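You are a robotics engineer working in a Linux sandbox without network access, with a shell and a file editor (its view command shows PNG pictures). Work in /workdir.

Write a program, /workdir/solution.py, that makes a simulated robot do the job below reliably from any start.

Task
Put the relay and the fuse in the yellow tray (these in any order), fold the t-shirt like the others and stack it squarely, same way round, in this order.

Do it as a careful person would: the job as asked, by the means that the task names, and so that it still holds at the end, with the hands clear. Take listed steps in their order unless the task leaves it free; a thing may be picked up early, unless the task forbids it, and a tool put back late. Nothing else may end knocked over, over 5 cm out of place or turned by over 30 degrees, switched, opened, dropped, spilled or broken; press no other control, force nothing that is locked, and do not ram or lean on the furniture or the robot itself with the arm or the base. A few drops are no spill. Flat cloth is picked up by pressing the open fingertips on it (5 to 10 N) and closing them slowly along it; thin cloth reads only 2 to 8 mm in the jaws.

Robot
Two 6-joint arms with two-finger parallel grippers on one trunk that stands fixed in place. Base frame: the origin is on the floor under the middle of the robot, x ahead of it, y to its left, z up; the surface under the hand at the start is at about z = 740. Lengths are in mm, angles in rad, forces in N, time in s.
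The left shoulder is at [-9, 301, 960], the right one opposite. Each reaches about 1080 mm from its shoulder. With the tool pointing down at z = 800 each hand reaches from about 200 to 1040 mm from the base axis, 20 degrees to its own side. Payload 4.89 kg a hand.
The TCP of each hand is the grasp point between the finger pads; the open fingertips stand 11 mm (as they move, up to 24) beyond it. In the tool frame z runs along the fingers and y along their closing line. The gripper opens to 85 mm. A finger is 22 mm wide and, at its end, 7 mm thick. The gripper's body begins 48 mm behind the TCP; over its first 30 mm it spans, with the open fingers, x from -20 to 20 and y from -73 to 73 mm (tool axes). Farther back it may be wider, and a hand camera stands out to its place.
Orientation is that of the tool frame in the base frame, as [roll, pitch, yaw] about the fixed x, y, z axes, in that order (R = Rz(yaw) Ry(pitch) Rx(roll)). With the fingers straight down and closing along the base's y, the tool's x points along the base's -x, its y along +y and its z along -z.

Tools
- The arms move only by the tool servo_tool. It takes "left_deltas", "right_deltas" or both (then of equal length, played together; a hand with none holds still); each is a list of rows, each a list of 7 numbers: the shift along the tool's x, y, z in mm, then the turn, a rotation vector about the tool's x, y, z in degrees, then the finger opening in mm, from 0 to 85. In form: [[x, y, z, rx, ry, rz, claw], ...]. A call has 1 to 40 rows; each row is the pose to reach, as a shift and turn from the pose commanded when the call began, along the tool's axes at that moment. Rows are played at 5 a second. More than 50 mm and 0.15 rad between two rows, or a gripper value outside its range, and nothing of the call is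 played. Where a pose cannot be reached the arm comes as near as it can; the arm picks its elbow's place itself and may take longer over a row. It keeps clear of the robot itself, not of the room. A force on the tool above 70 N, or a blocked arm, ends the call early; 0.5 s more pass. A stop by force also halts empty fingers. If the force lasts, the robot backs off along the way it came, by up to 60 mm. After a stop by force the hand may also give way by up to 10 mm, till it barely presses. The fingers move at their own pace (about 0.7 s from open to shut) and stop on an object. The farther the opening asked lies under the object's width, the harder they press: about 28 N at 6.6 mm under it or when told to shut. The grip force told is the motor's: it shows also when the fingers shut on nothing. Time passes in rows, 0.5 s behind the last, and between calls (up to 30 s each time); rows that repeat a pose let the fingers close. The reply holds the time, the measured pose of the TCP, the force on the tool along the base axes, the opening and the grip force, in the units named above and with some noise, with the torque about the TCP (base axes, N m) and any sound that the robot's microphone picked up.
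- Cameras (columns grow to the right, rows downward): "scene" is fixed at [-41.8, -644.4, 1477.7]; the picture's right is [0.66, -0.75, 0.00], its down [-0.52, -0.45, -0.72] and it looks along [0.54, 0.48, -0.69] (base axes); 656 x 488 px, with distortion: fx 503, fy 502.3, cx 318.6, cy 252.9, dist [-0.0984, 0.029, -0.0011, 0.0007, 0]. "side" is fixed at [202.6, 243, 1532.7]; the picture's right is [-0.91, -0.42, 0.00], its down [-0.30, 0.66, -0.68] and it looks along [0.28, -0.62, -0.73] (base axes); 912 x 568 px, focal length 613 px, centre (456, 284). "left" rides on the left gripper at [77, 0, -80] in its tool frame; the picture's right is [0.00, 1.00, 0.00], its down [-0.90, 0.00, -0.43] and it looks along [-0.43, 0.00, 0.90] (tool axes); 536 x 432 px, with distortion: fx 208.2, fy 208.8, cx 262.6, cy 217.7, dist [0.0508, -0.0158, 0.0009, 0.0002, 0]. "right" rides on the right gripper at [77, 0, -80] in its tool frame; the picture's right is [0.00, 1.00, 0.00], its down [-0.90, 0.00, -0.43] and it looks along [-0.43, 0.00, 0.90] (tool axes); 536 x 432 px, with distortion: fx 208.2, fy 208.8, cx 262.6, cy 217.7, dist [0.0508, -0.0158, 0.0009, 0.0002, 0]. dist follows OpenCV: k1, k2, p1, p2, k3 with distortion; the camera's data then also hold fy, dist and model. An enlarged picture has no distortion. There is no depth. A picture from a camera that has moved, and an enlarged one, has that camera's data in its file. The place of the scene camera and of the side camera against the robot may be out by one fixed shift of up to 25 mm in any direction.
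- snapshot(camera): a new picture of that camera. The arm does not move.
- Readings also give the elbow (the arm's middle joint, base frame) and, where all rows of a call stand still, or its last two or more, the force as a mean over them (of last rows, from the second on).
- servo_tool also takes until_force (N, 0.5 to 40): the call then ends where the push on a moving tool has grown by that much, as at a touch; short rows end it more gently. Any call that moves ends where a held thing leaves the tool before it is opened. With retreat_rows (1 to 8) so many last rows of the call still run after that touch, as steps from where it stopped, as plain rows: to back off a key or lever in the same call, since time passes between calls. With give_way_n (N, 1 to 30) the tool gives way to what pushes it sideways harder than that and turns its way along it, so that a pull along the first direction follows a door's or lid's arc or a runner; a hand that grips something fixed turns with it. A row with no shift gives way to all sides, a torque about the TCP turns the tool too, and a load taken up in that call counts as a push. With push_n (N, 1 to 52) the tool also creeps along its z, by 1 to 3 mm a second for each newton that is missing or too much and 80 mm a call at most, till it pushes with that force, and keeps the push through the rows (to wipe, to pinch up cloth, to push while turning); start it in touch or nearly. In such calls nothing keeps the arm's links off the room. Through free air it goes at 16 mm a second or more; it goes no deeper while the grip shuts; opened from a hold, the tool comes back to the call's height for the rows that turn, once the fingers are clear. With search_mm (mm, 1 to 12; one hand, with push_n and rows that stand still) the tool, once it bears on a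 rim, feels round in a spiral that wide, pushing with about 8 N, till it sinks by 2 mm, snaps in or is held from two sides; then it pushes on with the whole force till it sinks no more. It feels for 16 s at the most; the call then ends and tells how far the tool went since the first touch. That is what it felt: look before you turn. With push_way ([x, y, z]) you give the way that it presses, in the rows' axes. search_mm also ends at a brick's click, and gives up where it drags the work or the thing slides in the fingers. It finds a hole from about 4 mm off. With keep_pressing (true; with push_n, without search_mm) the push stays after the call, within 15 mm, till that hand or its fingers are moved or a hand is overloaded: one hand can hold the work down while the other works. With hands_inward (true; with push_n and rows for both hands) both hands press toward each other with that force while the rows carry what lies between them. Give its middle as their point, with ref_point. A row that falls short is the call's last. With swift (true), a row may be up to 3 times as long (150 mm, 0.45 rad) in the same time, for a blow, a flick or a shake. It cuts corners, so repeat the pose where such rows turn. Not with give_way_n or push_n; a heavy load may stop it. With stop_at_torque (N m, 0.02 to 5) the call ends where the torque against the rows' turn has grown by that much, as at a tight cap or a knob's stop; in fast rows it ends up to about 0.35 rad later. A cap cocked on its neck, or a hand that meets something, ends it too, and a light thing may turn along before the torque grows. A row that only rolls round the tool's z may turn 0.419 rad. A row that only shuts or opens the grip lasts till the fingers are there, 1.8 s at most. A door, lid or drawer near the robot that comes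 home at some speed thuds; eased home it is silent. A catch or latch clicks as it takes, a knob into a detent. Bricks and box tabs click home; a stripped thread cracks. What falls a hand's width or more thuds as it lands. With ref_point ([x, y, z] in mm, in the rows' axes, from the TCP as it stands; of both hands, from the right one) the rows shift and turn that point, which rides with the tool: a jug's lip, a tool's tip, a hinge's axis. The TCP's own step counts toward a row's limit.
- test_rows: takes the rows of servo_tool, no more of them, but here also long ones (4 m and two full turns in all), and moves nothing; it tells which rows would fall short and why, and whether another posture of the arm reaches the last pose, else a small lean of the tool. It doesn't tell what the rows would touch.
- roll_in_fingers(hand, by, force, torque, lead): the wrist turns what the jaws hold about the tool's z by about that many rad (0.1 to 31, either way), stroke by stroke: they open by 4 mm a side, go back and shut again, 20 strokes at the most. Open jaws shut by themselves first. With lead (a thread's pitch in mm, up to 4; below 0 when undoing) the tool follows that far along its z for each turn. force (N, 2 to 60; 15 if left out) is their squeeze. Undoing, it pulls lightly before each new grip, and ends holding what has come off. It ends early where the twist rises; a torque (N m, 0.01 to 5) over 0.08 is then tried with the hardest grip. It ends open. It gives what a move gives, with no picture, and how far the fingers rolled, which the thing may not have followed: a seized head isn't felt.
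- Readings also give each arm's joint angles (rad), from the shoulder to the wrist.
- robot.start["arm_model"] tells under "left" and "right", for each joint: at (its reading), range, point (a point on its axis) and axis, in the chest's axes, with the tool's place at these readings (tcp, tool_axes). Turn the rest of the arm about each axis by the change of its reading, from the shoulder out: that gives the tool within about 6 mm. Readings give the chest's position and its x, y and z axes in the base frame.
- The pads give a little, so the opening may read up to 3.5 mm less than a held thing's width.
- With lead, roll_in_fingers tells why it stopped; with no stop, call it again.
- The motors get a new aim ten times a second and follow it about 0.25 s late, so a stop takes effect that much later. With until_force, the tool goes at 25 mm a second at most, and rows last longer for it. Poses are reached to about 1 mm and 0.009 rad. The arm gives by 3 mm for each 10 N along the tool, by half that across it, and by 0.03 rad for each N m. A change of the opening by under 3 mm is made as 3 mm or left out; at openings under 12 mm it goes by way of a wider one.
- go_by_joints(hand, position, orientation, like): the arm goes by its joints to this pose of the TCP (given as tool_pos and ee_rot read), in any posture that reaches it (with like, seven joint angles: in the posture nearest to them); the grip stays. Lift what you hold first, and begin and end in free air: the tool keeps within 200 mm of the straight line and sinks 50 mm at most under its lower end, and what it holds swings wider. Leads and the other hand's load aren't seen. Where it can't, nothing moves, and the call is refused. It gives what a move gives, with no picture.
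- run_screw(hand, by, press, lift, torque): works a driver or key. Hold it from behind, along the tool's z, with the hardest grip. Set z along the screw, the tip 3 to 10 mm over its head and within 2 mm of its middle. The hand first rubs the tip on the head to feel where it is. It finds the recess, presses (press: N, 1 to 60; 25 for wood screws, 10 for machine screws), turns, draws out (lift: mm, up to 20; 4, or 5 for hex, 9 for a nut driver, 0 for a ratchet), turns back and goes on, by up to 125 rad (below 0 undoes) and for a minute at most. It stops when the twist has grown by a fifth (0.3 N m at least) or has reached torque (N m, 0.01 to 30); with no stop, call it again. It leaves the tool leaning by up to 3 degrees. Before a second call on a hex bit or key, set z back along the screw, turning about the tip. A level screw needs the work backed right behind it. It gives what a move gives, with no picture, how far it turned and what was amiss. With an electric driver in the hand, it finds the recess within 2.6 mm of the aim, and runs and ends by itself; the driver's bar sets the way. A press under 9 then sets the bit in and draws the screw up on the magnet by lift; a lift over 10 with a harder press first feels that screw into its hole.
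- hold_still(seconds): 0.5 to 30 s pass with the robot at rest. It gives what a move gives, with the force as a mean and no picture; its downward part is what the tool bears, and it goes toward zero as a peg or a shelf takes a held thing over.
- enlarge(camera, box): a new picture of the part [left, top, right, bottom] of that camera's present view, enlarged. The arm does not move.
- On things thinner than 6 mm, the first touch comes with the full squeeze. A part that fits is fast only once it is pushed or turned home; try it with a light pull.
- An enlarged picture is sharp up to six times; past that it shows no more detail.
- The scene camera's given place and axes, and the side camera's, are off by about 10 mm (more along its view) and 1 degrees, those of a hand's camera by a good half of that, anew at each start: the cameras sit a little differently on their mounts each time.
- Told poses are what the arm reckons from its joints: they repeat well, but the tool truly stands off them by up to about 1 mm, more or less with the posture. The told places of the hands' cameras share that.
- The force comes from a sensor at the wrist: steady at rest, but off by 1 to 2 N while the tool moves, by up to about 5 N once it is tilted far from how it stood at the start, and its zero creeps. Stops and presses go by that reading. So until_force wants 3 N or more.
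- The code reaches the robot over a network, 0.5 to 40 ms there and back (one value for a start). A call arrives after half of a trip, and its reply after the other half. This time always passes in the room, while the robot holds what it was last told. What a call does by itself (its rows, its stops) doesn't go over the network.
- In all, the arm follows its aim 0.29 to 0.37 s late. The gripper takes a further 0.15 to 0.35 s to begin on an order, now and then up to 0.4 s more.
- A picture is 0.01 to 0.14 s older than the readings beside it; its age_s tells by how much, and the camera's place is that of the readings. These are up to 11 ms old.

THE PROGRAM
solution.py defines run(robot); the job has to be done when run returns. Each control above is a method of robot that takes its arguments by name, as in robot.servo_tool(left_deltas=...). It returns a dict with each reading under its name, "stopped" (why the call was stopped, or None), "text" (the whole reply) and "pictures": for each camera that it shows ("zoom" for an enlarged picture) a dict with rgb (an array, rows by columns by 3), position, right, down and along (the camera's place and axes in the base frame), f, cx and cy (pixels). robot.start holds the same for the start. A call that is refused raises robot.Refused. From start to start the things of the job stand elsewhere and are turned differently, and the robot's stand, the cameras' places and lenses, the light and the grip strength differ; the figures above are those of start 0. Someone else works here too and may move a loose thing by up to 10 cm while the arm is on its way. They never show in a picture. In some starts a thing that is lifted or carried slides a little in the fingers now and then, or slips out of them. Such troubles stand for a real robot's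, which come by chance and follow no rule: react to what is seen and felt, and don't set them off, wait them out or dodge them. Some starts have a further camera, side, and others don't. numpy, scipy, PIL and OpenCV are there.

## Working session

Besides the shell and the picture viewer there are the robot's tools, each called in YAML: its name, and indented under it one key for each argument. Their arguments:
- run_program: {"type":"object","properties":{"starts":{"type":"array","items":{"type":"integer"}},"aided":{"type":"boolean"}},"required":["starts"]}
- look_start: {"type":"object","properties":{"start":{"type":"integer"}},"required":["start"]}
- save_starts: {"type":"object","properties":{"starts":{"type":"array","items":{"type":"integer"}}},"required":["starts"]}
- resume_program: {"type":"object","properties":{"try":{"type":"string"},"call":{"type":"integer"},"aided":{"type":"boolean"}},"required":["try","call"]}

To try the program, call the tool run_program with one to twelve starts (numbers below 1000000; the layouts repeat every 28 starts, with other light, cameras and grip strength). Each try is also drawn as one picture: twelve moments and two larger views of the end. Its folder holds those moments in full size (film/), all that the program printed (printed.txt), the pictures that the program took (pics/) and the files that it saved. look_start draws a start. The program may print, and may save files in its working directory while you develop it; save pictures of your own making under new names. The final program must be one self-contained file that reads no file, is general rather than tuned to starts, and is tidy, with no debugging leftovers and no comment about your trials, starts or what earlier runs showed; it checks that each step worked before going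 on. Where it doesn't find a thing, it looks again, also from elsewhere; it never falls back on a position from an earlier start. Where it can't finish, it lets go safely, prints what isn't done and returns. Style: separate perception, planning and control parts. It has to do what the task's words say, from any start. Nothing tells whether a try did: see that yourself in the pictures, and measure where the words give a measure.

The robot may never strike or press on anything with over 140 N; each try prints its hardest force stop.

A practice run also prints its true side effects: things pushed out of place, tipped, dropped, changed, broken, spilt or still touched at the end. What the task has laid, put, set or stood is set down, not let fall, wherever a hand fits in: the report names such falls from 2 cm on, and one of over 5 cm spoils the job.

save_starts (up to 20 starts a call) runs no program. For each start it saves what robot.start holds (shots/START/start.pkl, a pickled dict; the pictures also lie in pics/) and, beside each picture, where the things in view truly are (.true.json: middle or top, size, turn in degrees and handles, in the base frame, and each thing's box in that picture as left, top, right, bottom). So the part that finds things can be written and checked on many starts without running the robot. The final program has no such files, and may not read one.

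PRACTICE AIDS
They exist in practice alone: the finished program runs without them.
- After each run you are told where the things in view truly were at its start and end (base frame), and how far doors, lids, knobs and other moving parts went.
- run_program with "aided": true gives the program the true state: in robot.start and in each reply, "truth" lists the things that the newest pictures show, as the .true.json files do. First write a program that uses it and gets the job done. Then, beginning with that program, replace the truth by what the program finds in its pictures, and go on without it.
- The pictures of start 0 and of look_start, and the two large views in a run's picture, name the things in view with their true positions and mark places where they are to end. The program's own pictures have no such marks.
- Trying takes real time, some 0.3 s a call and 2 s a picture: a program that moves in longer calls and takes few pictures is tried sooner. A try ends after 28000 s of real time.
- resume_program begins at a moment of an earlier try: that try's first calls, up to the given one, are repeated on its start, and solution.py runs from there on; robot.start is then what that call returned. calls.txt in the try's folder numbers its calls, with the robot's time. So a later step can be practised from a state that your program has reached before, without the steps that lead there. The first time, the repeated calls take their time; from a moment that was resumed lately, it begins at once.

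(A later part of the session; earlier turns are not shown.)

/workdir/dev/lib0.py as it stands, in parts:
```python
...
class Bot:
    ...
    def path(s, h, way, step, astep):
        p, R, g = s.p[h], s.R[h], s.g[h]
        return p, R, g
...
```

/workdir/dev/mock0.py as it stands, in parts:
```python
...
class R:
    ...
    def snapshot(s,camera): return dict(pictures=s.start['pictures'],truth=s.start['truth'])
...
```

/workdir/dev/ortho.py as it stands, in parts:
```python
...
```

```bash
cd /workdir; ls; ls dev runs view | head -100; wc -l dev/*.py; cat dev/lib1.py
```

```text
dev
pics
runs
shots
solution.py
start0
view
dev:
e1.py
e2.py
e3.py
e4.py
lib0.py
lib1.py
mock0.py
mont.py
ortho.py

runs:
003_start7
004_start0
004_start10
004_start11
004_start12
004_start13
004_start15
004_start17
004_start2
004_start20
004_start3
004_start5
004_start8
005_start18
005_start20
005_start22
005_start24
005_start6
005_start7
006_start18
006_start20
006_start22
006_start24
006_start6
006_start7
007_start20
007_start22
007_start6

view:
a.jpg
b.jpg
   14 dev/e1.py
   15 dev/e2.py
   47 dev/e3.py
   33 dev/e4.py
   71 dev/lib0.py
   96 dev/lib1.py
   23 dev/mock0.py
   20 dev/mont.py
   24 dev/ortho.py
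  343 total
import time, pickle
import numpy as np, cv2
from scipy.spatial.transform import Rotation as Rot, Slerp

DOWN = np.diag([-1., 1., -1.])
def Rz(d): return Rot.from_euler('z', d, degrees=True).as_matrix()
def Ry(d): return Rot.from_euler('y', d, degrees=True).as_matrix()
def Rx(d): return Rot.from_euler('x', d, degrees=True).as_matrix()
def down(yaw=0): return Rz(yaw) @ DOWN
def tool(heading=0, tilt=0, spin=0): return Rz(heading) @ Ry(-tilt) @ Rz(spin) @ DOWN
V = lambda *a: np.array(a, float)
Z = V(0, 0, 1)
SIDE = {'left': 1, 'right': -1}
OTHER = {'left': 'right', 'right': 'left'}
def base(h): return V(60, 420 * SIDE[h], 960)
def heading(h, p):
    d = np.asarray(p)[:2] - base(h)[:2]
    return np.degrees(np.arctan2(d[1], d[0]) + SIDE[h] * np.arcsin(min(1, 134 / np.hypot(*d))))
def ik(h, p, R):
    tz = R[:, 2]; W = np.asarray(p, float) - 242 * tz
    a = np.radians(heading(h, W)); d = V(np.cos(a), np.sin(a), 0); n = V(-d[1], d[0], 0)
    u = np.cross(tz, n); s = np.linalg.norm(u); u /= max(s, 1e-9)
    w = W - 100 * u - base(h); r, z = w @ d, w[2]
    L = np.hypot(r, z)
    spin = np.degrees(np.arctan2(-R[:, 1] @ u, -R[:, 0] @ u))
    return dict(q1=np.degrees(a), L=L, wrist=np.degrees(np.arccos(np.clip(tz @ n, -1, 1))), spin=spin, w1=w + base(h))
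LOG = open('log.txt', 'a')
def log(*a): print(*a, file=LOG, flush=True)

class Bot:
    def __init__(s, robot):
        s.r = robot; s.last = robot.start; s.p = {}; s.R = {}; s.g = {}
        s.t0 = time.time(); s.n = 0; s.truth = {}
        for h in ('left', 'right'):
            s.sync(h); s.g[h] = 85. if s.last[h + '_grip_force'] < 3 and s.last[h+'_finger_gap'] > 80 else (0. if s.last[h + '_grip_force'] >= 3 else s.last[h+'_finger_gap'])
        s.note(s.last)
    def note(s, o):
        for t in o.get('truth') or []:
            if isinstance(t, dict): s.truth.setdefault(t['name'], {}).update(t); s.truth[t['name']]['at'] = s.last['clock']
    def sync(s, h):
        s.p[h] = np.array(s.last[h + '_tool_pos'], float)
        s.R[h] = Rot.from_euler('xyz', s.last[h + '_ee_rot']).as_matrix()
    def rows(s, paths, **kw):
        n = max(len(v) for v in paths.values())
        for a in range(0, n, 40):
            args = {}; ends = {}
            for h, v in paths.items():
                v = (list(v) + [v[-1]] * (n - len(v)))[a:a + 40]
                args[h + '_deltas'] = [[*map(float, s.R[h].T @ (p - s.p[h])), *map(float, Rot.from_matrix(s.R[h].T @ R).as_rotvec(degrees=True)), float(g)] for p, R, g in v]
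                s.g[h] = v[-1][2]; ends[h] = v[-1][0]
            o = s.r.servo_tool(**args, **kw); s.last = o; s.note(o); s.n += 1
            for h in paths:
                s.sync(h)
                if np.linalg.norm(s.p[h] - ends[h]) > 8 and not kw.get('until_force') and not kw.get('push_n'): log('   short', h, ends[h].round(), s.p[h], [l for l in o['text'].split('\n') if not l.startswith(('left', 'right', 'chest', 'clock'))])
            if o['stopped']:
                log('   stopped:', o['stopped']); break
        return o
    def plan(s, goals, step=45, astep=8, hold=0):
        goals = {h: (g if isinstance(g, list) else [g]) for h, g in goals.items()}
        m = max(len(g) for g in goals.values())
        cur = {h: (s.p[h], s.R[h], s.g[h]) for h in goals}
        paths = {h: [] for h in goals}
        for k in range(m):
            nxt = {}
            for h, g in goals.items():
                w = tuple(g[min(k, len(g) - 1)]) + (None, None)
                nxt[h] = tuple(cur[h][i] if w[i] is None else w[i] for i in range(3))
            n = max(max(np.linalg.norm(nxt[h][0] - cur[h][0]) / step, np.degrees(Rot.from_matrix(cur[h][1].T @ nxt[h][1]).magnitude()) / astep) for h in goals)
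            n = max(1, int(np.ceil(n)))
            for h in goals:
                rv = Rot.from_matrix(cur[h][1].T @ nxt[h][1]).as_rotvec()
                for i in range(1, n + 1):
                    t = i / n
                    paths[h].append((cur[h][0] + t * (np.asarray(nxt[h][0], float) - cur[h][0]), cur[h][1] @ Rot.from_rotvec(t * rv).as_matrix(), cur[h][2] + t * (nxt[h][2] - cur[h][2])))
            cur = nxt
        for h in goals: paths[h] += [paths[h][-1]] * hold
        return paths
    def move(s, step=45, astep=8, hold=0, **kw):
        goals = {h: kw.pop(h) for h in ('left', 'right') if h in kw}
        if step > 50 or astep > 8.5: kw['swift'] = True
        return s.rows(s.plan(goals, step, astep, hold), **kw)
    def grip(s, gs, n=1, **kw):
        return s.rows({h: [(s.p[h], s.R[h], s.g[h] + (g - s.g[h]) * (i + 1) / n) for i in range(n)] for h, g in gs.items()}, **kw)
    def snap(s, cam):
        o = s.r.snapshot(camera=cam); s.note(o); s.n += 1
        return o['pictures'][cam]
    def zoom(s, cam, box):
        o = s.r.enlarge(camera=cam, box=[float(x) for x in box]); s.note(o); s.n += 1
        return o['pictures']['zoom']
    def wait(s, t):
        s.last = s.r.hold_still(seconds=t); s.n += 1
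    def say(s, tag):
        o = s.last
        log(f"[{s.n} t={o['clock']:.1f} real={time.time()-s.t0:.0f}] {tag}:", *[f"{h[0].upper()} {[round(x) for x in o[h+'_tool_pos']]} F{o[h+'_contact_force']} gap {o[h+'_finger_gap']} gf {o[h+'_grip_force']}" for h in ('left', 'right')])
    def shirt(s):
        t = s.truth.get('orange t-shirt'); log('    shirt', {k: np.round(v).astype(int).tolist() if isinstance(v, list) else v for k, v in t.items() if k not in ('name', 'box', 'corners')}); return t
```

View /workdir/start0/pics/000_scene.png

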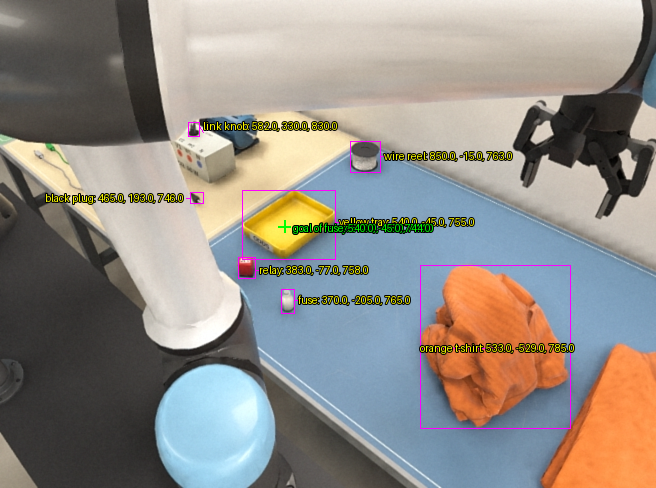

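```bash
cd /workdir; cat dev/e4.py dev/e3.py dev/mont.py dev/ortho.py dev/mock0.py; ls runs/007_start6 runs/007_start6/pics; cat runs/007_start6/log.txt; cat start0/pics/000_side.json
```

```text
def side_pose(h, p, back, tilt, spin=0):
    a = heading(h, p); R = tool(a, tilt, spin)
    return (np.asarray(p) - back * R[:, 2], R)
def test(b, h, way, tag=''):
    rows = [[*map(float, b.R[h].T @ (p - b.p[h])), *map(float, Rot.from_matrix(b.R[h].T @ R).as_rotvec(degrees=True)), 85.] for p, R in way]
    try: o = b.r.test_rows(**{h + '_deltas': rows})
    except Exception as e: log('refused', e); return
    k = ik(h, *way[-1])
    log(tag, h, way[-1][0].round(), {a: np.round(v).tolist() for a, v in k.items()}, '=>', o['text'][:420].replace('\n', ' '), [k for k in o if k not in ('text',)] if tag == 'first' else '')
def extra(o): return [l for l in o['text'].split('\n') if not l.startswith(('clock', 'chest')) and not any(l.startswith(h + s) for h in SIDE for s in ('_tool', '_ee', '_contact', '_moment', '_finger', '_grip', '_elbow'))]
def run(robot):
    b = Bot(robot)
    c = b.shirt()['centre']
    S = V(590, -80, 0)
    if c[0] == 570:
        o = b.move(left=(V(380, 330, 1150), tool(-40, 40)), step=100, astep=16); log(extra(o))
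        o = b.move(left=side_pose('left', V(S[0], S[1], 1090), 330, 62)); log(extra(o))
        b.snap('scene'); b.snap('side'); b.snap('right')
        return
    h = 'left' if c[0] == 530 else 'right'
    b.move(**{h: (V(550, 300 * SIDE[h], 1100), down()), OTHER[h]: (V(300, -900 * SIDE[h], 1200), down())})
    first = 'first'
    for tilt in (-25, 0, 30, 60, 90):
        for z in (780, 1000, 1300):
            for r in (250, 330, 420, 500):
                p = base(h) + V(r * .94, -SIDE[h] * r * .34, 0); p[2] = z
                test(b, h, [(p, tool(heading(h, p), tilt))], first or f't{tilt} r{r}'); first = ''
    for spin in (60, 90, 120, 160, -60, -90, -120, -160):
        for tilt in (0, 45, 80):
            p = base(h) + V(600, -SIDE[h] * 300, 0)
            test(b, h, [(p, tool(heading(h, p), tilt, spin))], f't{tilt} spin{spin}')
    for r, tilt in ((900, 0), (915, 0), (1000, 30), (1020, 30), (1040, 45), (1055, 45)):
        p = base(h) + V(r, 0, -200); test(b, h, [(p, tool(heading(h, p), tilt))], f't{tilt} r{r}')
def side_pose(h, p, back, tilt, spin=0):
    a = heading(h, p); R = tool(a, tilt, spin)
    return (np.asarray(p) - back * R[:, 2], R)
def catch(b, h, p, tilt=50):
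    q, R = side_pose(h, p, 130, tilt)
    b.move(**{h: [(q, R, 85), (p + 8 * R[:, 2], R, 85)]}, step=45)
    b.snap(h); b.shirt()
    b.grip({h: 0}); b.say('caught')
def look(b, h):
    b.snap(h); b.snap('side'); return b.shirt()
def run(robot):
    b = Bot(robot)
    t = b.shirt(); c = np.array(t['centre']); oc = np.array(t['own_corners'])
    mode = {570: 0, 530: 1, 590: 2, 588: 0, 687: 1, 754: 2}[int(c[0])]
    S = V(590, -80, 0)
    lookL = lambda h, z: (*side_pose(h, V(S[0], S[1], z - 60), 330, 62), 85)
    if mode == 0:
        p = oc[3].copy(); u = (c - p)[:2]; u /= np.linalg.norm(u); p[:2] += 10 * u; p[2] = 760
        yaw = np.degrees(np.arctan2(u[1], u[0])) - 90; g = 60
    elif mode == 1:
        p = V(c[0], c[1], 0) + 0.45 * (np.array(t['corners'][2]) - c) * V(1, 1, 0); p[2] = 850; yaw = 0; g = 60
    else:
        p = np.array(t['corners'][0]); u = (c - p)[:2]; u /= np.linalg.norm(u); p[:2] += 20 * u; p[2] = 760
        yaw = np.degrees(np.arctan2(u[1], u[0])); g = 60
    log('mode', mode, p, yaw)
    b.move(right=[(p + V(0, 0, 150), down(yaw), g)], left=(V(380, 330, 1150), tool(-40, 40)), step=100, astep=16)
    b.snap('right')
    b.move(right=(p, down(yaw), g)); b.say('down')
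    b.grip({'right': 0}); b.say('grip'); b.snap('right')
    top = lambda h: side_pose(h, V(S[0], S[1], 1680), 0, 87)
    b.move(right=[(p + V(0, 0, 350), tool(heading('right', p), 20)), top('right')], left=lookL('left', 1150), step=80, astep=12); b.say('up')
    t = look(b, 'left')
    b.wait(0.8); t = look(b, 'left'); b.wait(0.8); t = look(b, 'left')
    hold, free = 'right', 'left'
    oc = np.array(t['own_corners']); k = int(np.argmin(oc[:2, 2]))
    catch(b, free, oc[k] + V(0, 0, 22))
    hold, free = free, hold
    mid = {h: side_pose(h, V(S[0], S[1] + SIDE[h] * 250, 1400), 0, 75) for h in SIDE}
    b.move(**mid, step=80, astep=12); b.say('both'); b.snap('side'); b.snap('scene'); b.shirt()
    b.grip({free: 85})
    b.move(**{hold: top(hold), free: lookL(free, 1250)}, step=80, astep=12); b.say('up')
    t = look(b, free)
    b.wait(0.8); t = look(b, free); b.wait(0.8); t = look(b, free)
    oc = np.array(t['own_corners'])
    catch(b, free, oc[1 - k] + V(0, 0, 15), 70)
    mid = {h: side_pose(h, V(S[0] + 30, S[1] + SIDE[h] * 220, 1560), 0, 75) for h in SIDE}
    b.move(**mid, step=60); b.say('both'); b.snap('side'); b.snap('scene'); b.snap('left'); b.snap('right'); b.shirt()
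import sys, cv2, numpy as np
def mont(files, cols, out, w=None, labels=None):
    ims=[]
    for i,f in enumerate(files):
        im=cv2.imread(f) if isinstance(f,str) else f
        if im is None: im=np.zeros((100,100,3),np.uint8)
        if w: im=cv2.resize(im,(w,int(im.shape[0]*w/im.shape[1])),interpolation=cv2.INTER_AREA)
        im=im.copy()
        lab=labels[i] if labels else (f[-28:] if isinstance(f,str) else str(i))
        cv2.putText(im,lab,(3,14),cv2.FONT_HERSHEY_SIMPLEX,0.45,(0,0,0),3)
        cv2.putText(im,lab,(3,14),cv2.FONT_HERSHEY_SIMPLEX,0.45,(0,255,255),1)
        ims.append(im)
    H=max(i.shape[0] for i in ims);W=max(i.shape[1] for i in ims)
    rows=(len(ims)+cols-1)//cols
    M=np.zeros((rows*H,cols*W,3),np.uint8)
    for k,im in enumerate(ims):
        r,c=divmod(k,cols);M[r*H:r*H+im.shape[0],c*W:c*W+im.shape[1]]=im
    cv2.imwrite(out,M)
if __name__=='__main__':
    mont(sys.argv[4:],int(sys.argv[1]),sys.argv[3],int(sys.argv[2]) or None)
import json,pickle,glob,numpy as np,cv2
def load(png):
    d=json.load(open(png[:-4]+'.json')); d={k:(np.array(v) if isinstance(v,list) else v) for k,v in d.items()}
    d['rgb']=cv2.imread(png)[:,:,::-1]; return d
def project(p,X):
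    d=np.asarray(X,float)-p['position']; z=d@p['along']; zz=np.maximum(z,1e-3); x=d@p['right']/zz; y=d@p['down']/zz
    r2=x*x+y*y
    if 'dist' in p:
        k1,k2,p1,p2,k3=p['dist']; s=1+k1*r2+k2*r2*r2+k3*r2**3
        x,y=x*s+2*p1*x*y+p2*(r2+2*x*x),y*s+p1*(r2+2*y*y)+2*p2*x*y
    u=p['cx']+p['f']*x; v=p['cy']+p.get('fy',p['f'])*y
    bad=(z<1)|(r2>3.2)
    return np.where(bad,-9999,u),np.where(bad,-9999,v)
def ortho(p,x0,x1,y0,y1,res=2,z=740):
    X,Y=np.meshgrid(np.arange(x1,x0,-res),np.arange(y1,y0,-res),indexing='ij')
    u,v=project(p,np.stack([X,Y,np.full(X.shape,z)],-1))
    return cv2.remap(np.ascontiguousarray(p['rgb']),u.astype('f4'),v.astype('f4'),cv2.INTER_LINEAR)
def grid(im,x0,x1,y0,y1,res,step=100):
    im=np.ascontiguousarray(im)
    for x in range(int(np.ceil(x0/step))*step,int(x1),step):
        r=int((x1-x)/res); im[r,::4]=255; cv2.putText(im,str(x),(0,r),0,0.35,(255,255,0),1)
    for y in range(int(np.ceil(y0/step))*step,int(y1),step):
        c=min(int((y1-y)/res),im.shape[1]-1); im[::4,c]=255; cv2.putText(im,str(y),(c,im.shape[0]-3),0,0.35,(255,255,0),1)
    return im
import sys,pickle,json,glob,runpy,os,numpy as np
from scipy.spatial.transform import Rotation as Rot
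class R:
    class Refused(Exception): pass
    def __init__(s,n):
        s.start=pickle.load(open(f'/workdir/shots/{n}/start.pkl','rb'))
        s.start['truth']=[t for f in glob.glob(f'/workdir/shots/{n}/pics/*.true.json') for t in json.load(open(f))['things']]
        s.o=dict(s.start)
    def servo_tool(s,**k):
        s.o=dict(s.o)
        for h in ('left','right'):
            if h+'_deltas' in k:
                D=np.array(k[h+'_deltas']); assert len(D)<=40; m=3 if k.get('swift') else 1
                d=np.diff(np.vstack([np.zeros(7),D]),axis=0); assert np.linalg.norm(d[:,:3],axis=1).max()<=50*m
                Rm=Rot.from_euler('xyz',s.o[h+'_ee_rot']); s.o[h+'_tool_pos']=(s.o[h+'_tool_pos']+Rm.apply(D[-1,:3])).round(1).tolist()
                s.o[h+'_ee_rot']=(Rm*Rot.from_rotvec(D[-1,3:6],degrees=True)).as_euler('xyz').tolist(); n=len(D)
        s.o['clock']+=n*.2+.5; return s.o
    def hold_still(s,seconds): return s.o
    def snapshot(s,camera): return dict(pictures=s.start['pictures'],truth=s.start['truth'])
    def enlarge(s,camera,box): return dict(pictures={'zoom':s.start['pictures'][camera]})
os.makedirs('/tmp/mock',exist_ok=True); os.chdir('/tmp/mock'); open('log.txt','w')
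for n in sys.argv[1:]: runpy.run_path('/workdir/solution.py')['run'](R(int(n)))
print(open('log.txt').read()[-600:])
runs/007_start6:
calls.txt
film
film.png
log.txt
pics
printed.txt
solution.py

runs/007_start6/pics:
000_left.json
000_left.png
000_right.json
000_right.png
000_scene.json
000_scene.png
000_side.json
000_side.png
003_scene.json
003_scene.png
004_side.json
004_side.png
005_right.json
005_right.png
    shirt {'centre': [570, -234, 785], 'top_z': 873.0, 'own_corners': [[572, -222, 795], [484, -240, 741], [548, -218, 741], [564, -359, 741]], 'lies_open': 0.13, 'neck': [563, -272, 744], 'at': 0.0}
['left_joint angles: [-0.735, -0.878, 0.0, 2.213, 1.463, 0.894, -1.375]', "left hand out of reach, approached as far as the arm can: row 4 (row 4: the arm would meet the robot's body; short by 4.0 mm and 0.017 rad)", 'right_joint angles: [0.155, -0.014, 0.0, 1.655, 1.641, 1.571, 0.157]', "left joints allow a turn about the tool's z of: [1.571, -4.363]"]
   short left [ 345.   78. 1245.] [ 382.9  324.7 1149.9] []
['left_joint angles: [-0.733, -0.878, 0.0, 2.21, 1.454, 0.887, -1.375]', "left hand out of reach, approached as far as the arm can: row 1 (row 1: the arm would meet the robot's body; short by 42.0 mm and 0.07 rad)", 'right_joint angles: [0.155, -0.014, 0.0, 1.655, 1.641, 1.571, 0.155]', "left joints allow a turn about the tool's z of: [1.571, -4.363]"]
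{"position": [202.6, 243.0, 1532.7], "right": [-0.909, -0.4169, 0.0], "down": [-0.3048, 0.6646, -0.6821], "along": [0.2844, -0.62, -0.7312], "f": 613.0, "cx": 456.0, "cy": 284.0, "age_s": 0.077}
```

View /workdir/start0/pics/000_side.png

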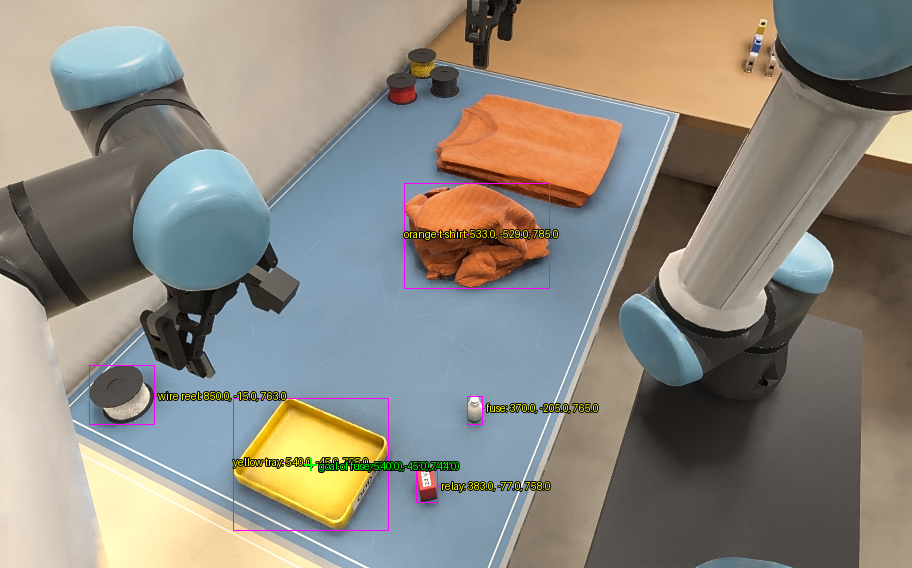

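View /workdir/runs/007_start6/film.png

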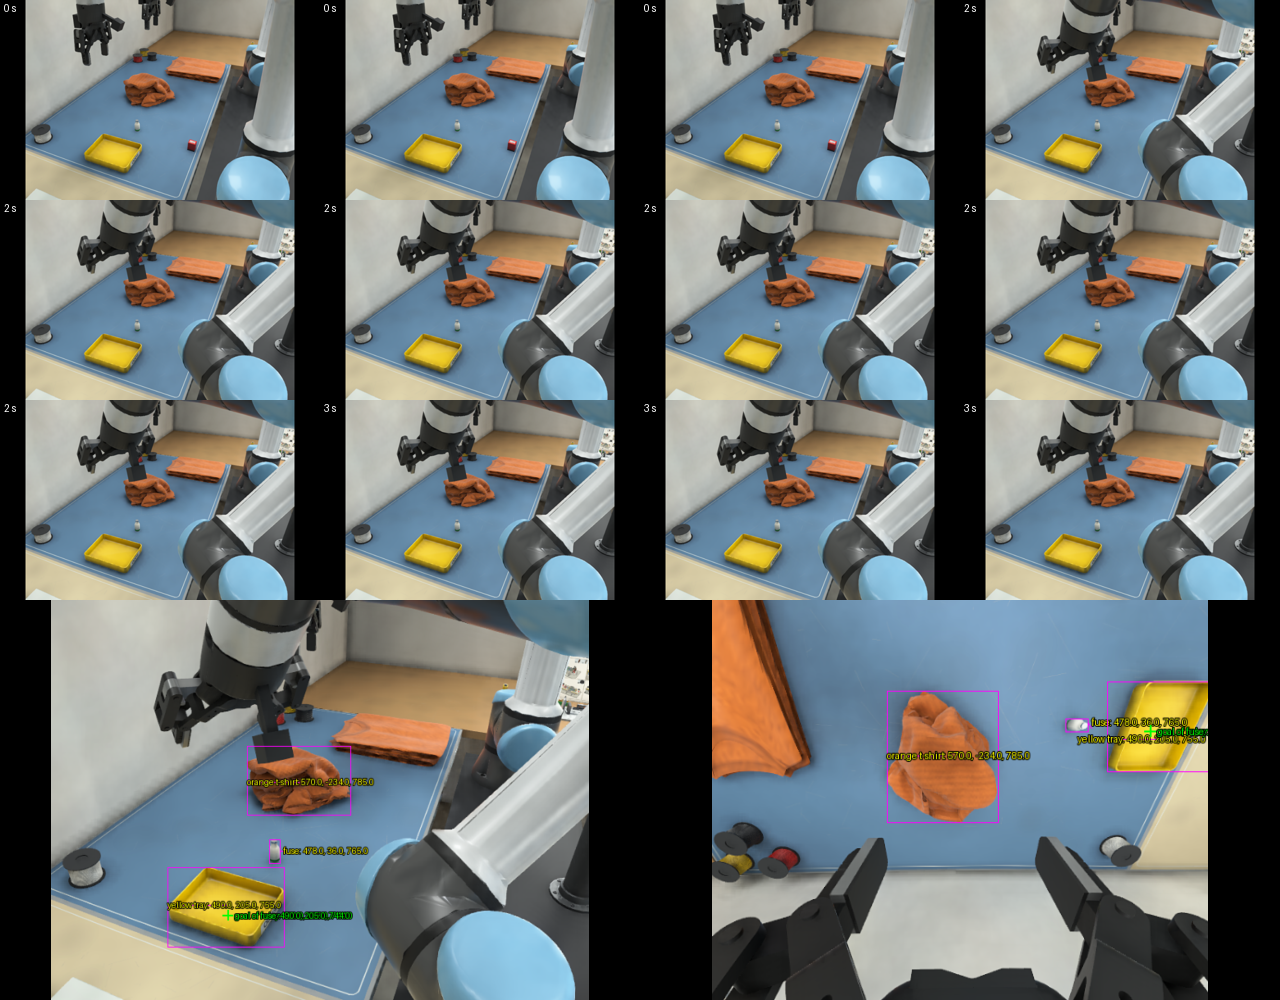

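```bash
cd /workdir; for s in 6 18 20; do ls runs/006_start$s/pics/*.png | xargs -n1 basename | tr '\n' ' '; echo; done; cat runs/006_start6/log.txt | cut -c1-260; cat runs/006_start6/calls.txt | cut -c1-150; python3 - <<'E'
import json,glob
for f in glob.glob('/workdir/shots/6/pics/*side.true.json'):
    print(json.dumps(json.load(open(f)))[:3000])
E
```

```text
000_left.png 000_right.png 000_scene.png 000_side.png 002_right.png 006_right.png 008_left.png 009_side.png 011_left.png 012_side.png 014_left.png 015_side.png 018_left.png 022_side.png 023_scene.png 026_right.png 027_side.png 030_right.png 031_side.png 033_right.png 034_side.png 036_right.png 040_side.png 041_scene.png 042_left.png 043_right.png 
000_left.png 000_right.png 000_scene.png 000_side.png 002_right.png 006_right.png 008_left.png 009_side.png 011_left.png 012_side.png 014_left.png 015_side.png 018_left.png 022_side.png 023_scene.png 026_right.png 027_side.png 030_right.png 031_side.png 033_right.png 034_side.png 036_right.png 040_side.png 041_scene.png 042_left.png 043_right.png 
000_left.png 000_right.png 000_scene.png 000_side.png 002_right.png 006_right.png 008_left.png 009_side.png 011_left.png 012_side.png 014_left.png 015_side.png 018_left.png 022_side.png 023_scene.png 026_right.png 027_side.png 030_right.png 031_side.png 033_right.png 034_side.png 036_right.png 040_side.png 041_scene.png 042_left.png 043_right.png 
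    shirt {'centre': [570, -234, 785], 'top_z': 873.0, 'own_corners': [[572, -222, 795], [484, -240, 741], [548, -218, 741], [564, -359, 741]], 'lies_open': 0.13, 'neck': [563, -272, 744], 'at': 0.0}
mode 0 [ 564.47944799 -349.01150013  760.        ] -2.748088180053756
[3 t=3.1 real=42] down: L [383, 327, 1149] F[-0.1, 0.6, 2.4] gap 85.1 gf 0.0 R [564, -349, 762] F[-1.9, 1.2, 9.6] gap 61.7 gf 3.1
[4 t=5.3 real=131] grip: L [382, 328, 1149] F[-0.4, 0.8, 2.1] gap 85.1 gf 0.0 R [566, -348, 768] F[0.4, 5.1, 22.7] gap 6.9 gf 12.9
   short left [ 345.   78. 1245.] [ 382.2  324.6 1150.1] []
   short right [ 590.  -80. 1680.] [ 564.4 -349.5  827.3] []
[6 t=6.2 real=185] up: L [382, 325, 1150] F[-0.4, 0.8, 2.5] gap 85.1 gf 0.0 R [564, -350, 827] F[-0.1, -0.4, 0.0] gap 5.9 gf 11.6
    shirt {'centre': [570, -240, 788], 'top_z': 869.0, 'own_corners': [[571, -229, 793], [484, -240, 741], [548, -218, 741], [560, -351, 803]], 'lies_open': 0.13, 'neck': [563, -273, 744], 'at': 6.2}
    shirt {'centre': [570, -241, 788], 'top_z': 870.0, 'own_corners': [[571, -229, 793], [484, -240, 741], [548, -218, 741], [561, -352, 804]], 'lies_open': 0.13, 'neck': [563, -273, 744], 'at': 7.5}
    shirt {'centre': [570, -241, 788], 'top_z': 870.0, 'own_corners': [[571, -229, 793], [484, -240, 741], [548, -218, 741], [561, -352, 804]], 'lies_open': 0.13, 'neck': [563, -273, 744], 'at': 8.9}
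    shirt {'centre': [575, -246, 786], 'top_z': 870.0, 'own_corners': [[576, -235, 793], [490, -248, 741], [552, -221, 741], [561, -352, 804]], 'lies_open': 0.13, 'neck': [568, -277, 744], 'at': 13.0}
[17 t=16.3 real=569] caught: L [492, -243, 767] F[-0.3, 1.1, 24.7] gap 12.5 gf 19.0 R [565, -350, 828] F[0.1, 0.3, -0.1] gap 5.9 gf 11.0
   short left [ 590.  170. 1400.] [ 602.4  159.8 1393.3] []
[18 t=19.0 real=680] both: L [602, 160, 1393] F[-1.1, 2.0, 3.5] gap 10.9 gf 16.3 R [590, -330, 1400] F[4.6, 0.0, 1.0] gap 5.9 gf 10.2
    shirt {'centre': [630, -27, 1265], 'top_z': 1428.0, 'own_corners': [[612, 77, 1082], [623, 155, 1371], [661, 128, 1000], [612, -333, 1389]], 'lies_open': 0.17, 'neck': [652, -212, 1118], 'at': 19.0}
[22 t=23.5 real=790] up: L [591, -81, 1679] F[-2.3, 1.7, 4.6] gap 10.9 gf 15.7 R [317, -182, 1345] F[4.5, 0.6, 1.8] gap 85.1 gf 0.1
    shirt {'centre': [616, -131, 1438], 'top_z': 1707.0, 'own_corners': [[656, -93, 1374], [612, -95, 1662], [635, -80, 1287], [608, -241, 1162]], 'lies_open': 0.1, 'neck': [662, -216, 1240], 'at': 23.5}
    shirt {'centre': [614, -121, 1437], 'top_z': 1707.0, 'own_corners': [[649, -79, 1372], [612, -95, 1662], [629, -59, 1289], [615, -222, 1159]], 'lies_open': 0.09, 'neck': [657, -198, 1236], 'at': 24.9}
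    shirt {'centre': [614, -117, 1437], 'top_z': 1707.0, 'own_corners': [[652, -77, 1374], [612, -95, 1662], [629, -60, 1289], [607, -206, 1156]], 'lies_open': 0.08, 'neck': [664, -190, 1235], 'at': 26.2}
    shirt {'centre': [662, -89, 1441], 'top_z': 1706.0, 'own_corners': [[687, -50, 1384], [612, -95, 1662], [674, -30, 1297], [745, -129, 1164]], 'lies_open': 0.07, 'neck': [742, -128, 1245], 'at': 28.9}
[33 t=32.2 real=945] caught: L [591, -81, 1678] F[-1.9, 1.6, 3.5] gap 10.9 gf 16.5 R [659, -74, 1387] F[4.0, 0.6, 2.2] gap 11.6 gf 19.8
[34 t=34.7 real=1020] both: L [621, 134, 1558] F[-1.2, -17.0, 5.3] gap 12.5 gf 19.2 R [621, -294, 1560] F[4.6, 18.5, -0.9] gap 11.6 gf 19.6
    shirt {'centre': [647, -176, 1533], 'top_z': 1591.0, 'own_corners': [[658, -244, 1555], [640, 123, 1535], [619, -270, 1496], [677, -320, 1350]], 'lies_open': 0.14, 'neck': [679, -317, 1425], 'at': 34.7}
1 1.6 s servo_tool
2 1.6 s snapshot
3 3.1 s servo_tool
4 5.3 s servo_tool
5 5.3 s snapshot
6 6.2 s servo_tool
7 6.2 s snapshot
8 6.2 s snapshot
9 7.5 s hold_still
10 7.5 s snapshot
11 7.6 s snapshot
12 8.9 s hold_still
13 8.9 s snapshot
14 8.9 s snapshot
15 13.0 s servo_tool
16 13.0 s snapshot
17 16.3 s servo_tool
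18 19.0 s servo_tool
19 19.0 s snapshot
20 19.0 s snapshot
21 20.9 s servo_tool
22 23.5 s servo_tool
23 23.5 s snapshot
24 23.6 s snapshot
25 24.9 s hold_still
26 24.9 s snapshot
27 24.9 s snapshot
28 26.2 s hold_still
29 26.2 s snapshot
30 26.2 s snapshot
31 28.9 s servo_tool
32 28.9 s snapshot
33 32.2 s servo_tool
34 34.7 s servo_tool
35 34.7 s snapshot
36 34.7 s snapshot
37 34.7 s snapshot
38 34.7 s snapshot
{"time_s": 0.0, "things": [{"name": "relay", "centre": [239.0, 64.0, 758.0], "size": [28.0, 22.0, 36.0], "yaw": -3.0, "tilt": 0, "foot_top_z": [740.0, 776.0], "box": [422, 286, 447, 321]}, {"name": "yellow tray", "top": [490.0, 205.0, 744.0], "size": [120.0, 160.0], "yaw": -90.0}, {"name": "fuse", "centre": [478.0, 36.0, 765.0], "size": [22.0, 22.0, 50.0], "yaw": -135.0, "tilt": 0, "foot_top_z": [740.0, 790.0], "box": [615, 314, 637, 356]}, {"name": "orange t-shirt", "centre": [570.0, -234.0, 785.0], "corners": [[415.0, -274.0, 742.0], [609.0, -375.0, 741.0], [666.0, -198.0, 830.0], [515.0, -139.0, 741.0]], "top_z": 873.0, "own_corners": [[572.0, -222.0, 795.0], [484.0, -240.0, 741.0], [548.0, -218.0, 741.0], [564.0, -359.0, 741.0]], "lies_open": 0.13, "neck": [563.0, -272.0, 744.0], "box": [552, 383, 880, 568]}, {"name": "yellow tray", "centre": [490.0, 205.0, 755.0], "size": [130.0, 170.0, 30.0], "yaw": -90.0, "tilt": 0, "foot_top_z": [740.0, 770.0], "box": [570, 228, 704, 306]}, {"name": "wire reel", "centre": [800.0, 235.0, 763.0], "size": [72.0, 72.0, 46.0], "yaw": -90.0, "tilt": 0, "foot_top_z": [740.0, 786.0], "box": [838, 243, 908, 301]}]}
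```

```bash
cd /workdir; P=runs/006_start6/pics; Q=runs/006_start18/pics; python3 dev/mont.py 3 536 view/a.jpg $P/026_right.png $P/030_right.png $P/036_right.png $Q/026_right.png $Q/036_right.png $P/022_side.png; python3 - <<'E'
import sys; sys.path.insert(0,'/workdir/dev')
import cv2, numpy as np, glob
from ortho import *
import json
ims=[]
for s in (0,1,5,22):
    p=load(f'/workdir/shots/{s}/pics/000_side.png') if glob.glob(f'/workdir/shots/{s}/pics/000_side.png') else None
    print(s, p is not None)
E
ls shots/0/pics; ls runs/005_start6/pics/*.png | xargs -n1 basename | tr '\n' ' '
```

```text
0 True
1 True
5 True
22 True
000_left.json
000_left.png
000_left.true.json
000_right.json
000_right.png
000_right.true.json
000_scene.json
000_scene.png
000_scene.true.json
000_side.json
000_side.png
000_side.true.json
000_left.png 000_right.png 000_scene.png 000_side.png 002_right.png 
```

View /workdir/view/a.jpg

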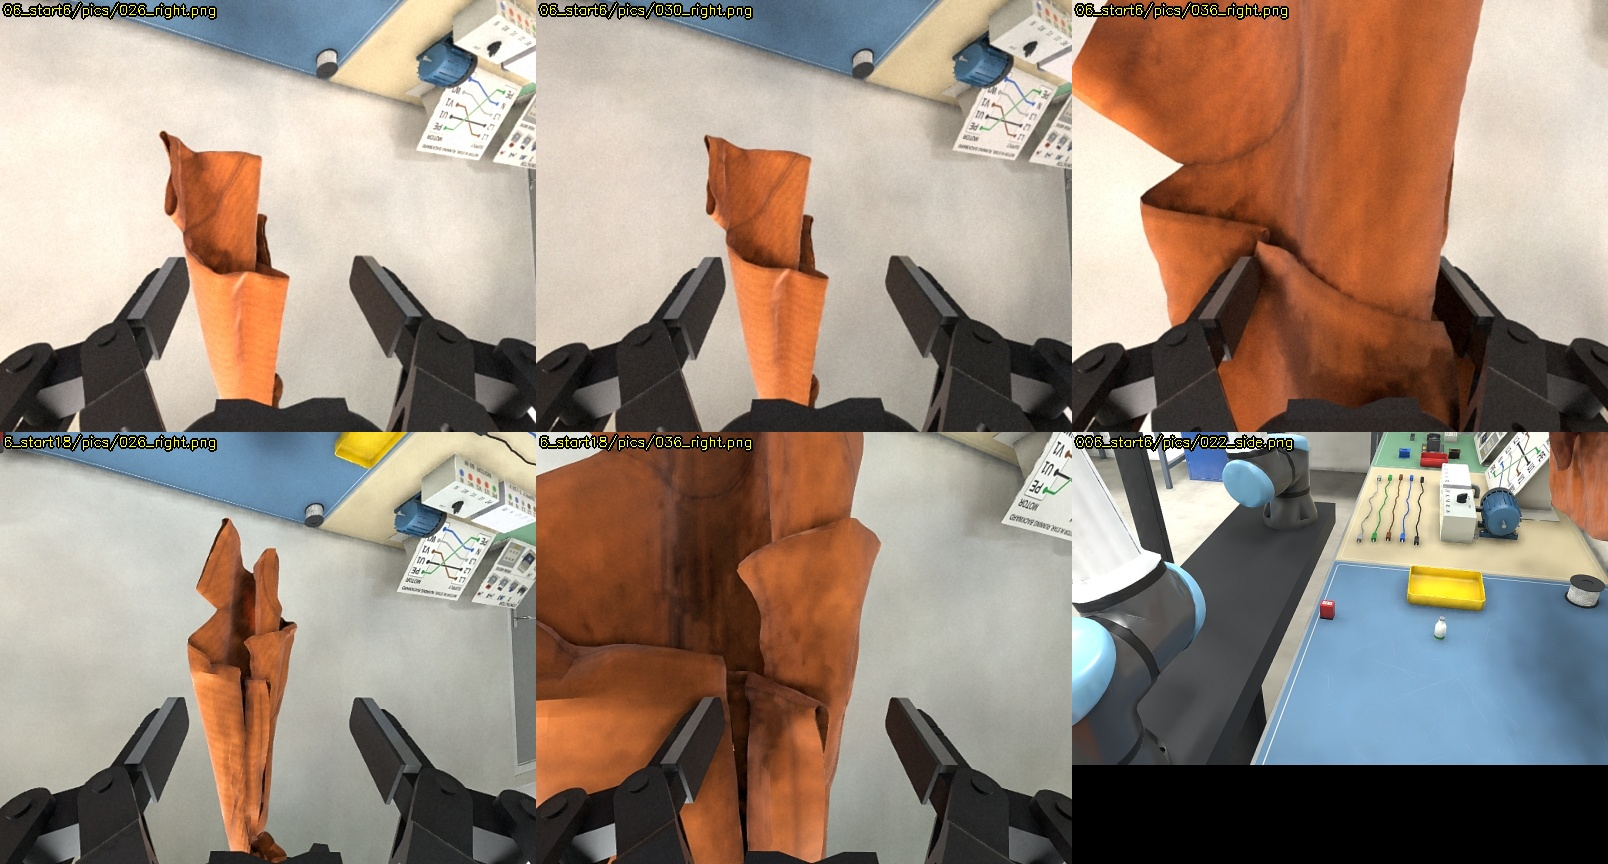

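```bash
cd /workdir; cat > solution.py <<'E'
import time, os, subprocess
def run(robot):
    t = time.time()
    for i in range(4):
        robot.snapshot(camera='scene')
    print('clock', robot.start.get('clock'), 'cpus', os.cpu_count())
E
cat runs/007_start6/calls.txt; ls -la --time-style=full-iso runs/007_start6 runs/007_start6/pics | head -30
```

```text
1 1.6 s servo_tool
2 2.5 s servo_tool
3 2.5 s snapshot
4 2.5 s snapshot
5 2.5 s snapshot
runs/007_start6:
total 876
drwxr-xr-x  4 agent agent   4096 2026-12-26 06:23:15.064659536 +0000 .
drwxr-xr-x 30 agent agent   4096 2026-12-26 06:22:56.568658756 +0000 ..
-rw-r--r--  1 agent agent     89 1970-01-01 00:00:00.000000000 +0000 calls.txt
drwxr-xr-x  2 agent agent   4096 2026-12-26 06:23:15.060659536 +0000 film
-rw-r--r--  1 agent agent 861272 1970-01-01 00:00:00.000000000 +0000 film.png
-rw-r--r--  1 agent agent    971 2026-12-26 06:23:00.156658908 +0000 log.txt
drwxr-xr-x  2 agent agent   4096 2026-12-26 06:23:05.751628439 +0000 pics
-rw-r--r--  1 agent agent      0 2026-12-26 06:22:55.872670143 +0000 printed.txt
-rw-r--r--  1 agent agent   7527 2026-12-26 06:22:55.329769955 +0000 solution.py

runs/007_start6/pics:
total 3412
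drwxr-xr-x 2 agent agent   4096 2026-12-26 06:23:05.751628439 +0000 .
drwxr-xr-x 4 agent agent   4096 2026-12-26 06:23:15.064659536 +0000 ..
-rw-r--r-- 1 agent agent    271 1970-01-01 00:00:00.000000000 +0000 000_left.json
-rw-r--r-- 1 agent agent 316652 1970-01-01 00:00:00.000000000 +0000 000_left.png
-rw-r--r-- 1 agent agent    270 1970-01-01 00:00:00.000000000 +0000 000_right.json
-rw-r--r-- 1 agent agent 371103 1970-01-01 00:00:00.000000000 +0000 000_right.png
-rw-r--r-- 1 agent agent    272 1970-01-01 00:00:00.000000000 +0000 000_scene.json
-rw-r--r-- 1 agent agent 518735 1970-01-01 00:00:00.000000000 +0000 000_scene.png
-rw-r--r-- 1 agent agent    193 1970-01-01 00:00:00.000000000 +0000 000_side.json
-rw-r--r-- 1 agent agent 667781 1970-01-01 00:00:00.000000000 +0000 000_side.png
-rw-r--r-- 1 agent agent    272 1970-01-01 00:00:00.000000000 +0000 003_scene.json
-rw-r--r-- 1 agent agent 529157 1970-01-01 00:00:00.000000000 +0000 003_scene.png
-rw-r--r-- 1 agent agent    193 1970-01-01 00:00:00.000000000 +0000 004_side.json
-rw-r--r-- 1 agent agent 669482 1970-01-01 00:00:00.000000000 +0000 004_side.png
-rw-r--r-- 1 agent agent    269 1970-01-01 00:00:00.000000000 +0000 005_right.json
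-rw-r--r-- 1 agent agent 368457 1970-01-01 00:00:00.000000000 +0000 005_right.png
```

resume_program:
  try: "007_start6"
  call: 1
  aided: true

```text
start 6: the program ran to its end; ended at 2 s after 4 calls; force stops 0; side effects: none; picture: runs/008_start6/film.png
truly, at the start (base frame, mm): relay middle [239.0, 64.0, 758.0], turned -3.0 degrees; yellow tray top [490.0, 205.0, 744.0], turned -90.0 degrees; fuse middle [478.0, 36.0, 765.0], turned -135.0 degrees; orange t-shirt middle [570.0, -234.0, 785.0], its own corners (two of the hem, then the upper outer ends) [[572.0, -222.0, 795.0], [484.0, -240.0, 741.0], [548.0, -218.0, 741.0], [564.0, -359.0, 741.0]], the middle of its top edge [563.0, -272.0, 744.0], 13% lying open; yellow tray middle [490.0, 205.0, 755.0], turned -90.0 degrees; wire reel middle [800.0, 235.0, 763.0], turned -90.0 degrees
truly, at the end (base frame, mm): relay middle [239.0, 64.0, 758.0], turned -3.0 degrees; yellow tray top [490.0, 205.0, 744.0], turned -90.0 degrees; fuse middle [478.0, 36.0, 765.0], turned -135.0 degrees; orange t-shirt middle [570.0, -234.0, 785.0], its own corners (two of the hem, then the upper outer ends) [[572.0, -222.0, 795.0], [484.0, -240.0, 741.0], [548.0, -218.0, 741.0], [564.0, -359.0, 741.0]], the middle of its top edge [563.0, -272.0, 744.0], 13% lying open; black plug middle [415.0, 443.0, 746.0], turned -90.0 degrees; blue plug middle [375.0, 455.0, 746.0], turned -90.0 degrees; brown plug middle [335.0, 455.0, 746.0], turned -90.0 degrees; green plug middle [295.0, 443.0, 746.0], turned -90.0 degrees; yellow tray middle [490.0, 205.0, 755.0], turned -90.0 degrees; link knob middle [532.0, 580.0, 830.0], turned to -45.0 degrees (shut -45.0, open 45.0); grey plug middle [255.0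, 431.0, 746.0], turned -90.0 degrees
truly, parts that move: link knob turns from -45 (shut) to 45 (open) degrees: -45 at the start, -45 to -45 on the way, -45 at the end
clock 1.6 cpus 2
```

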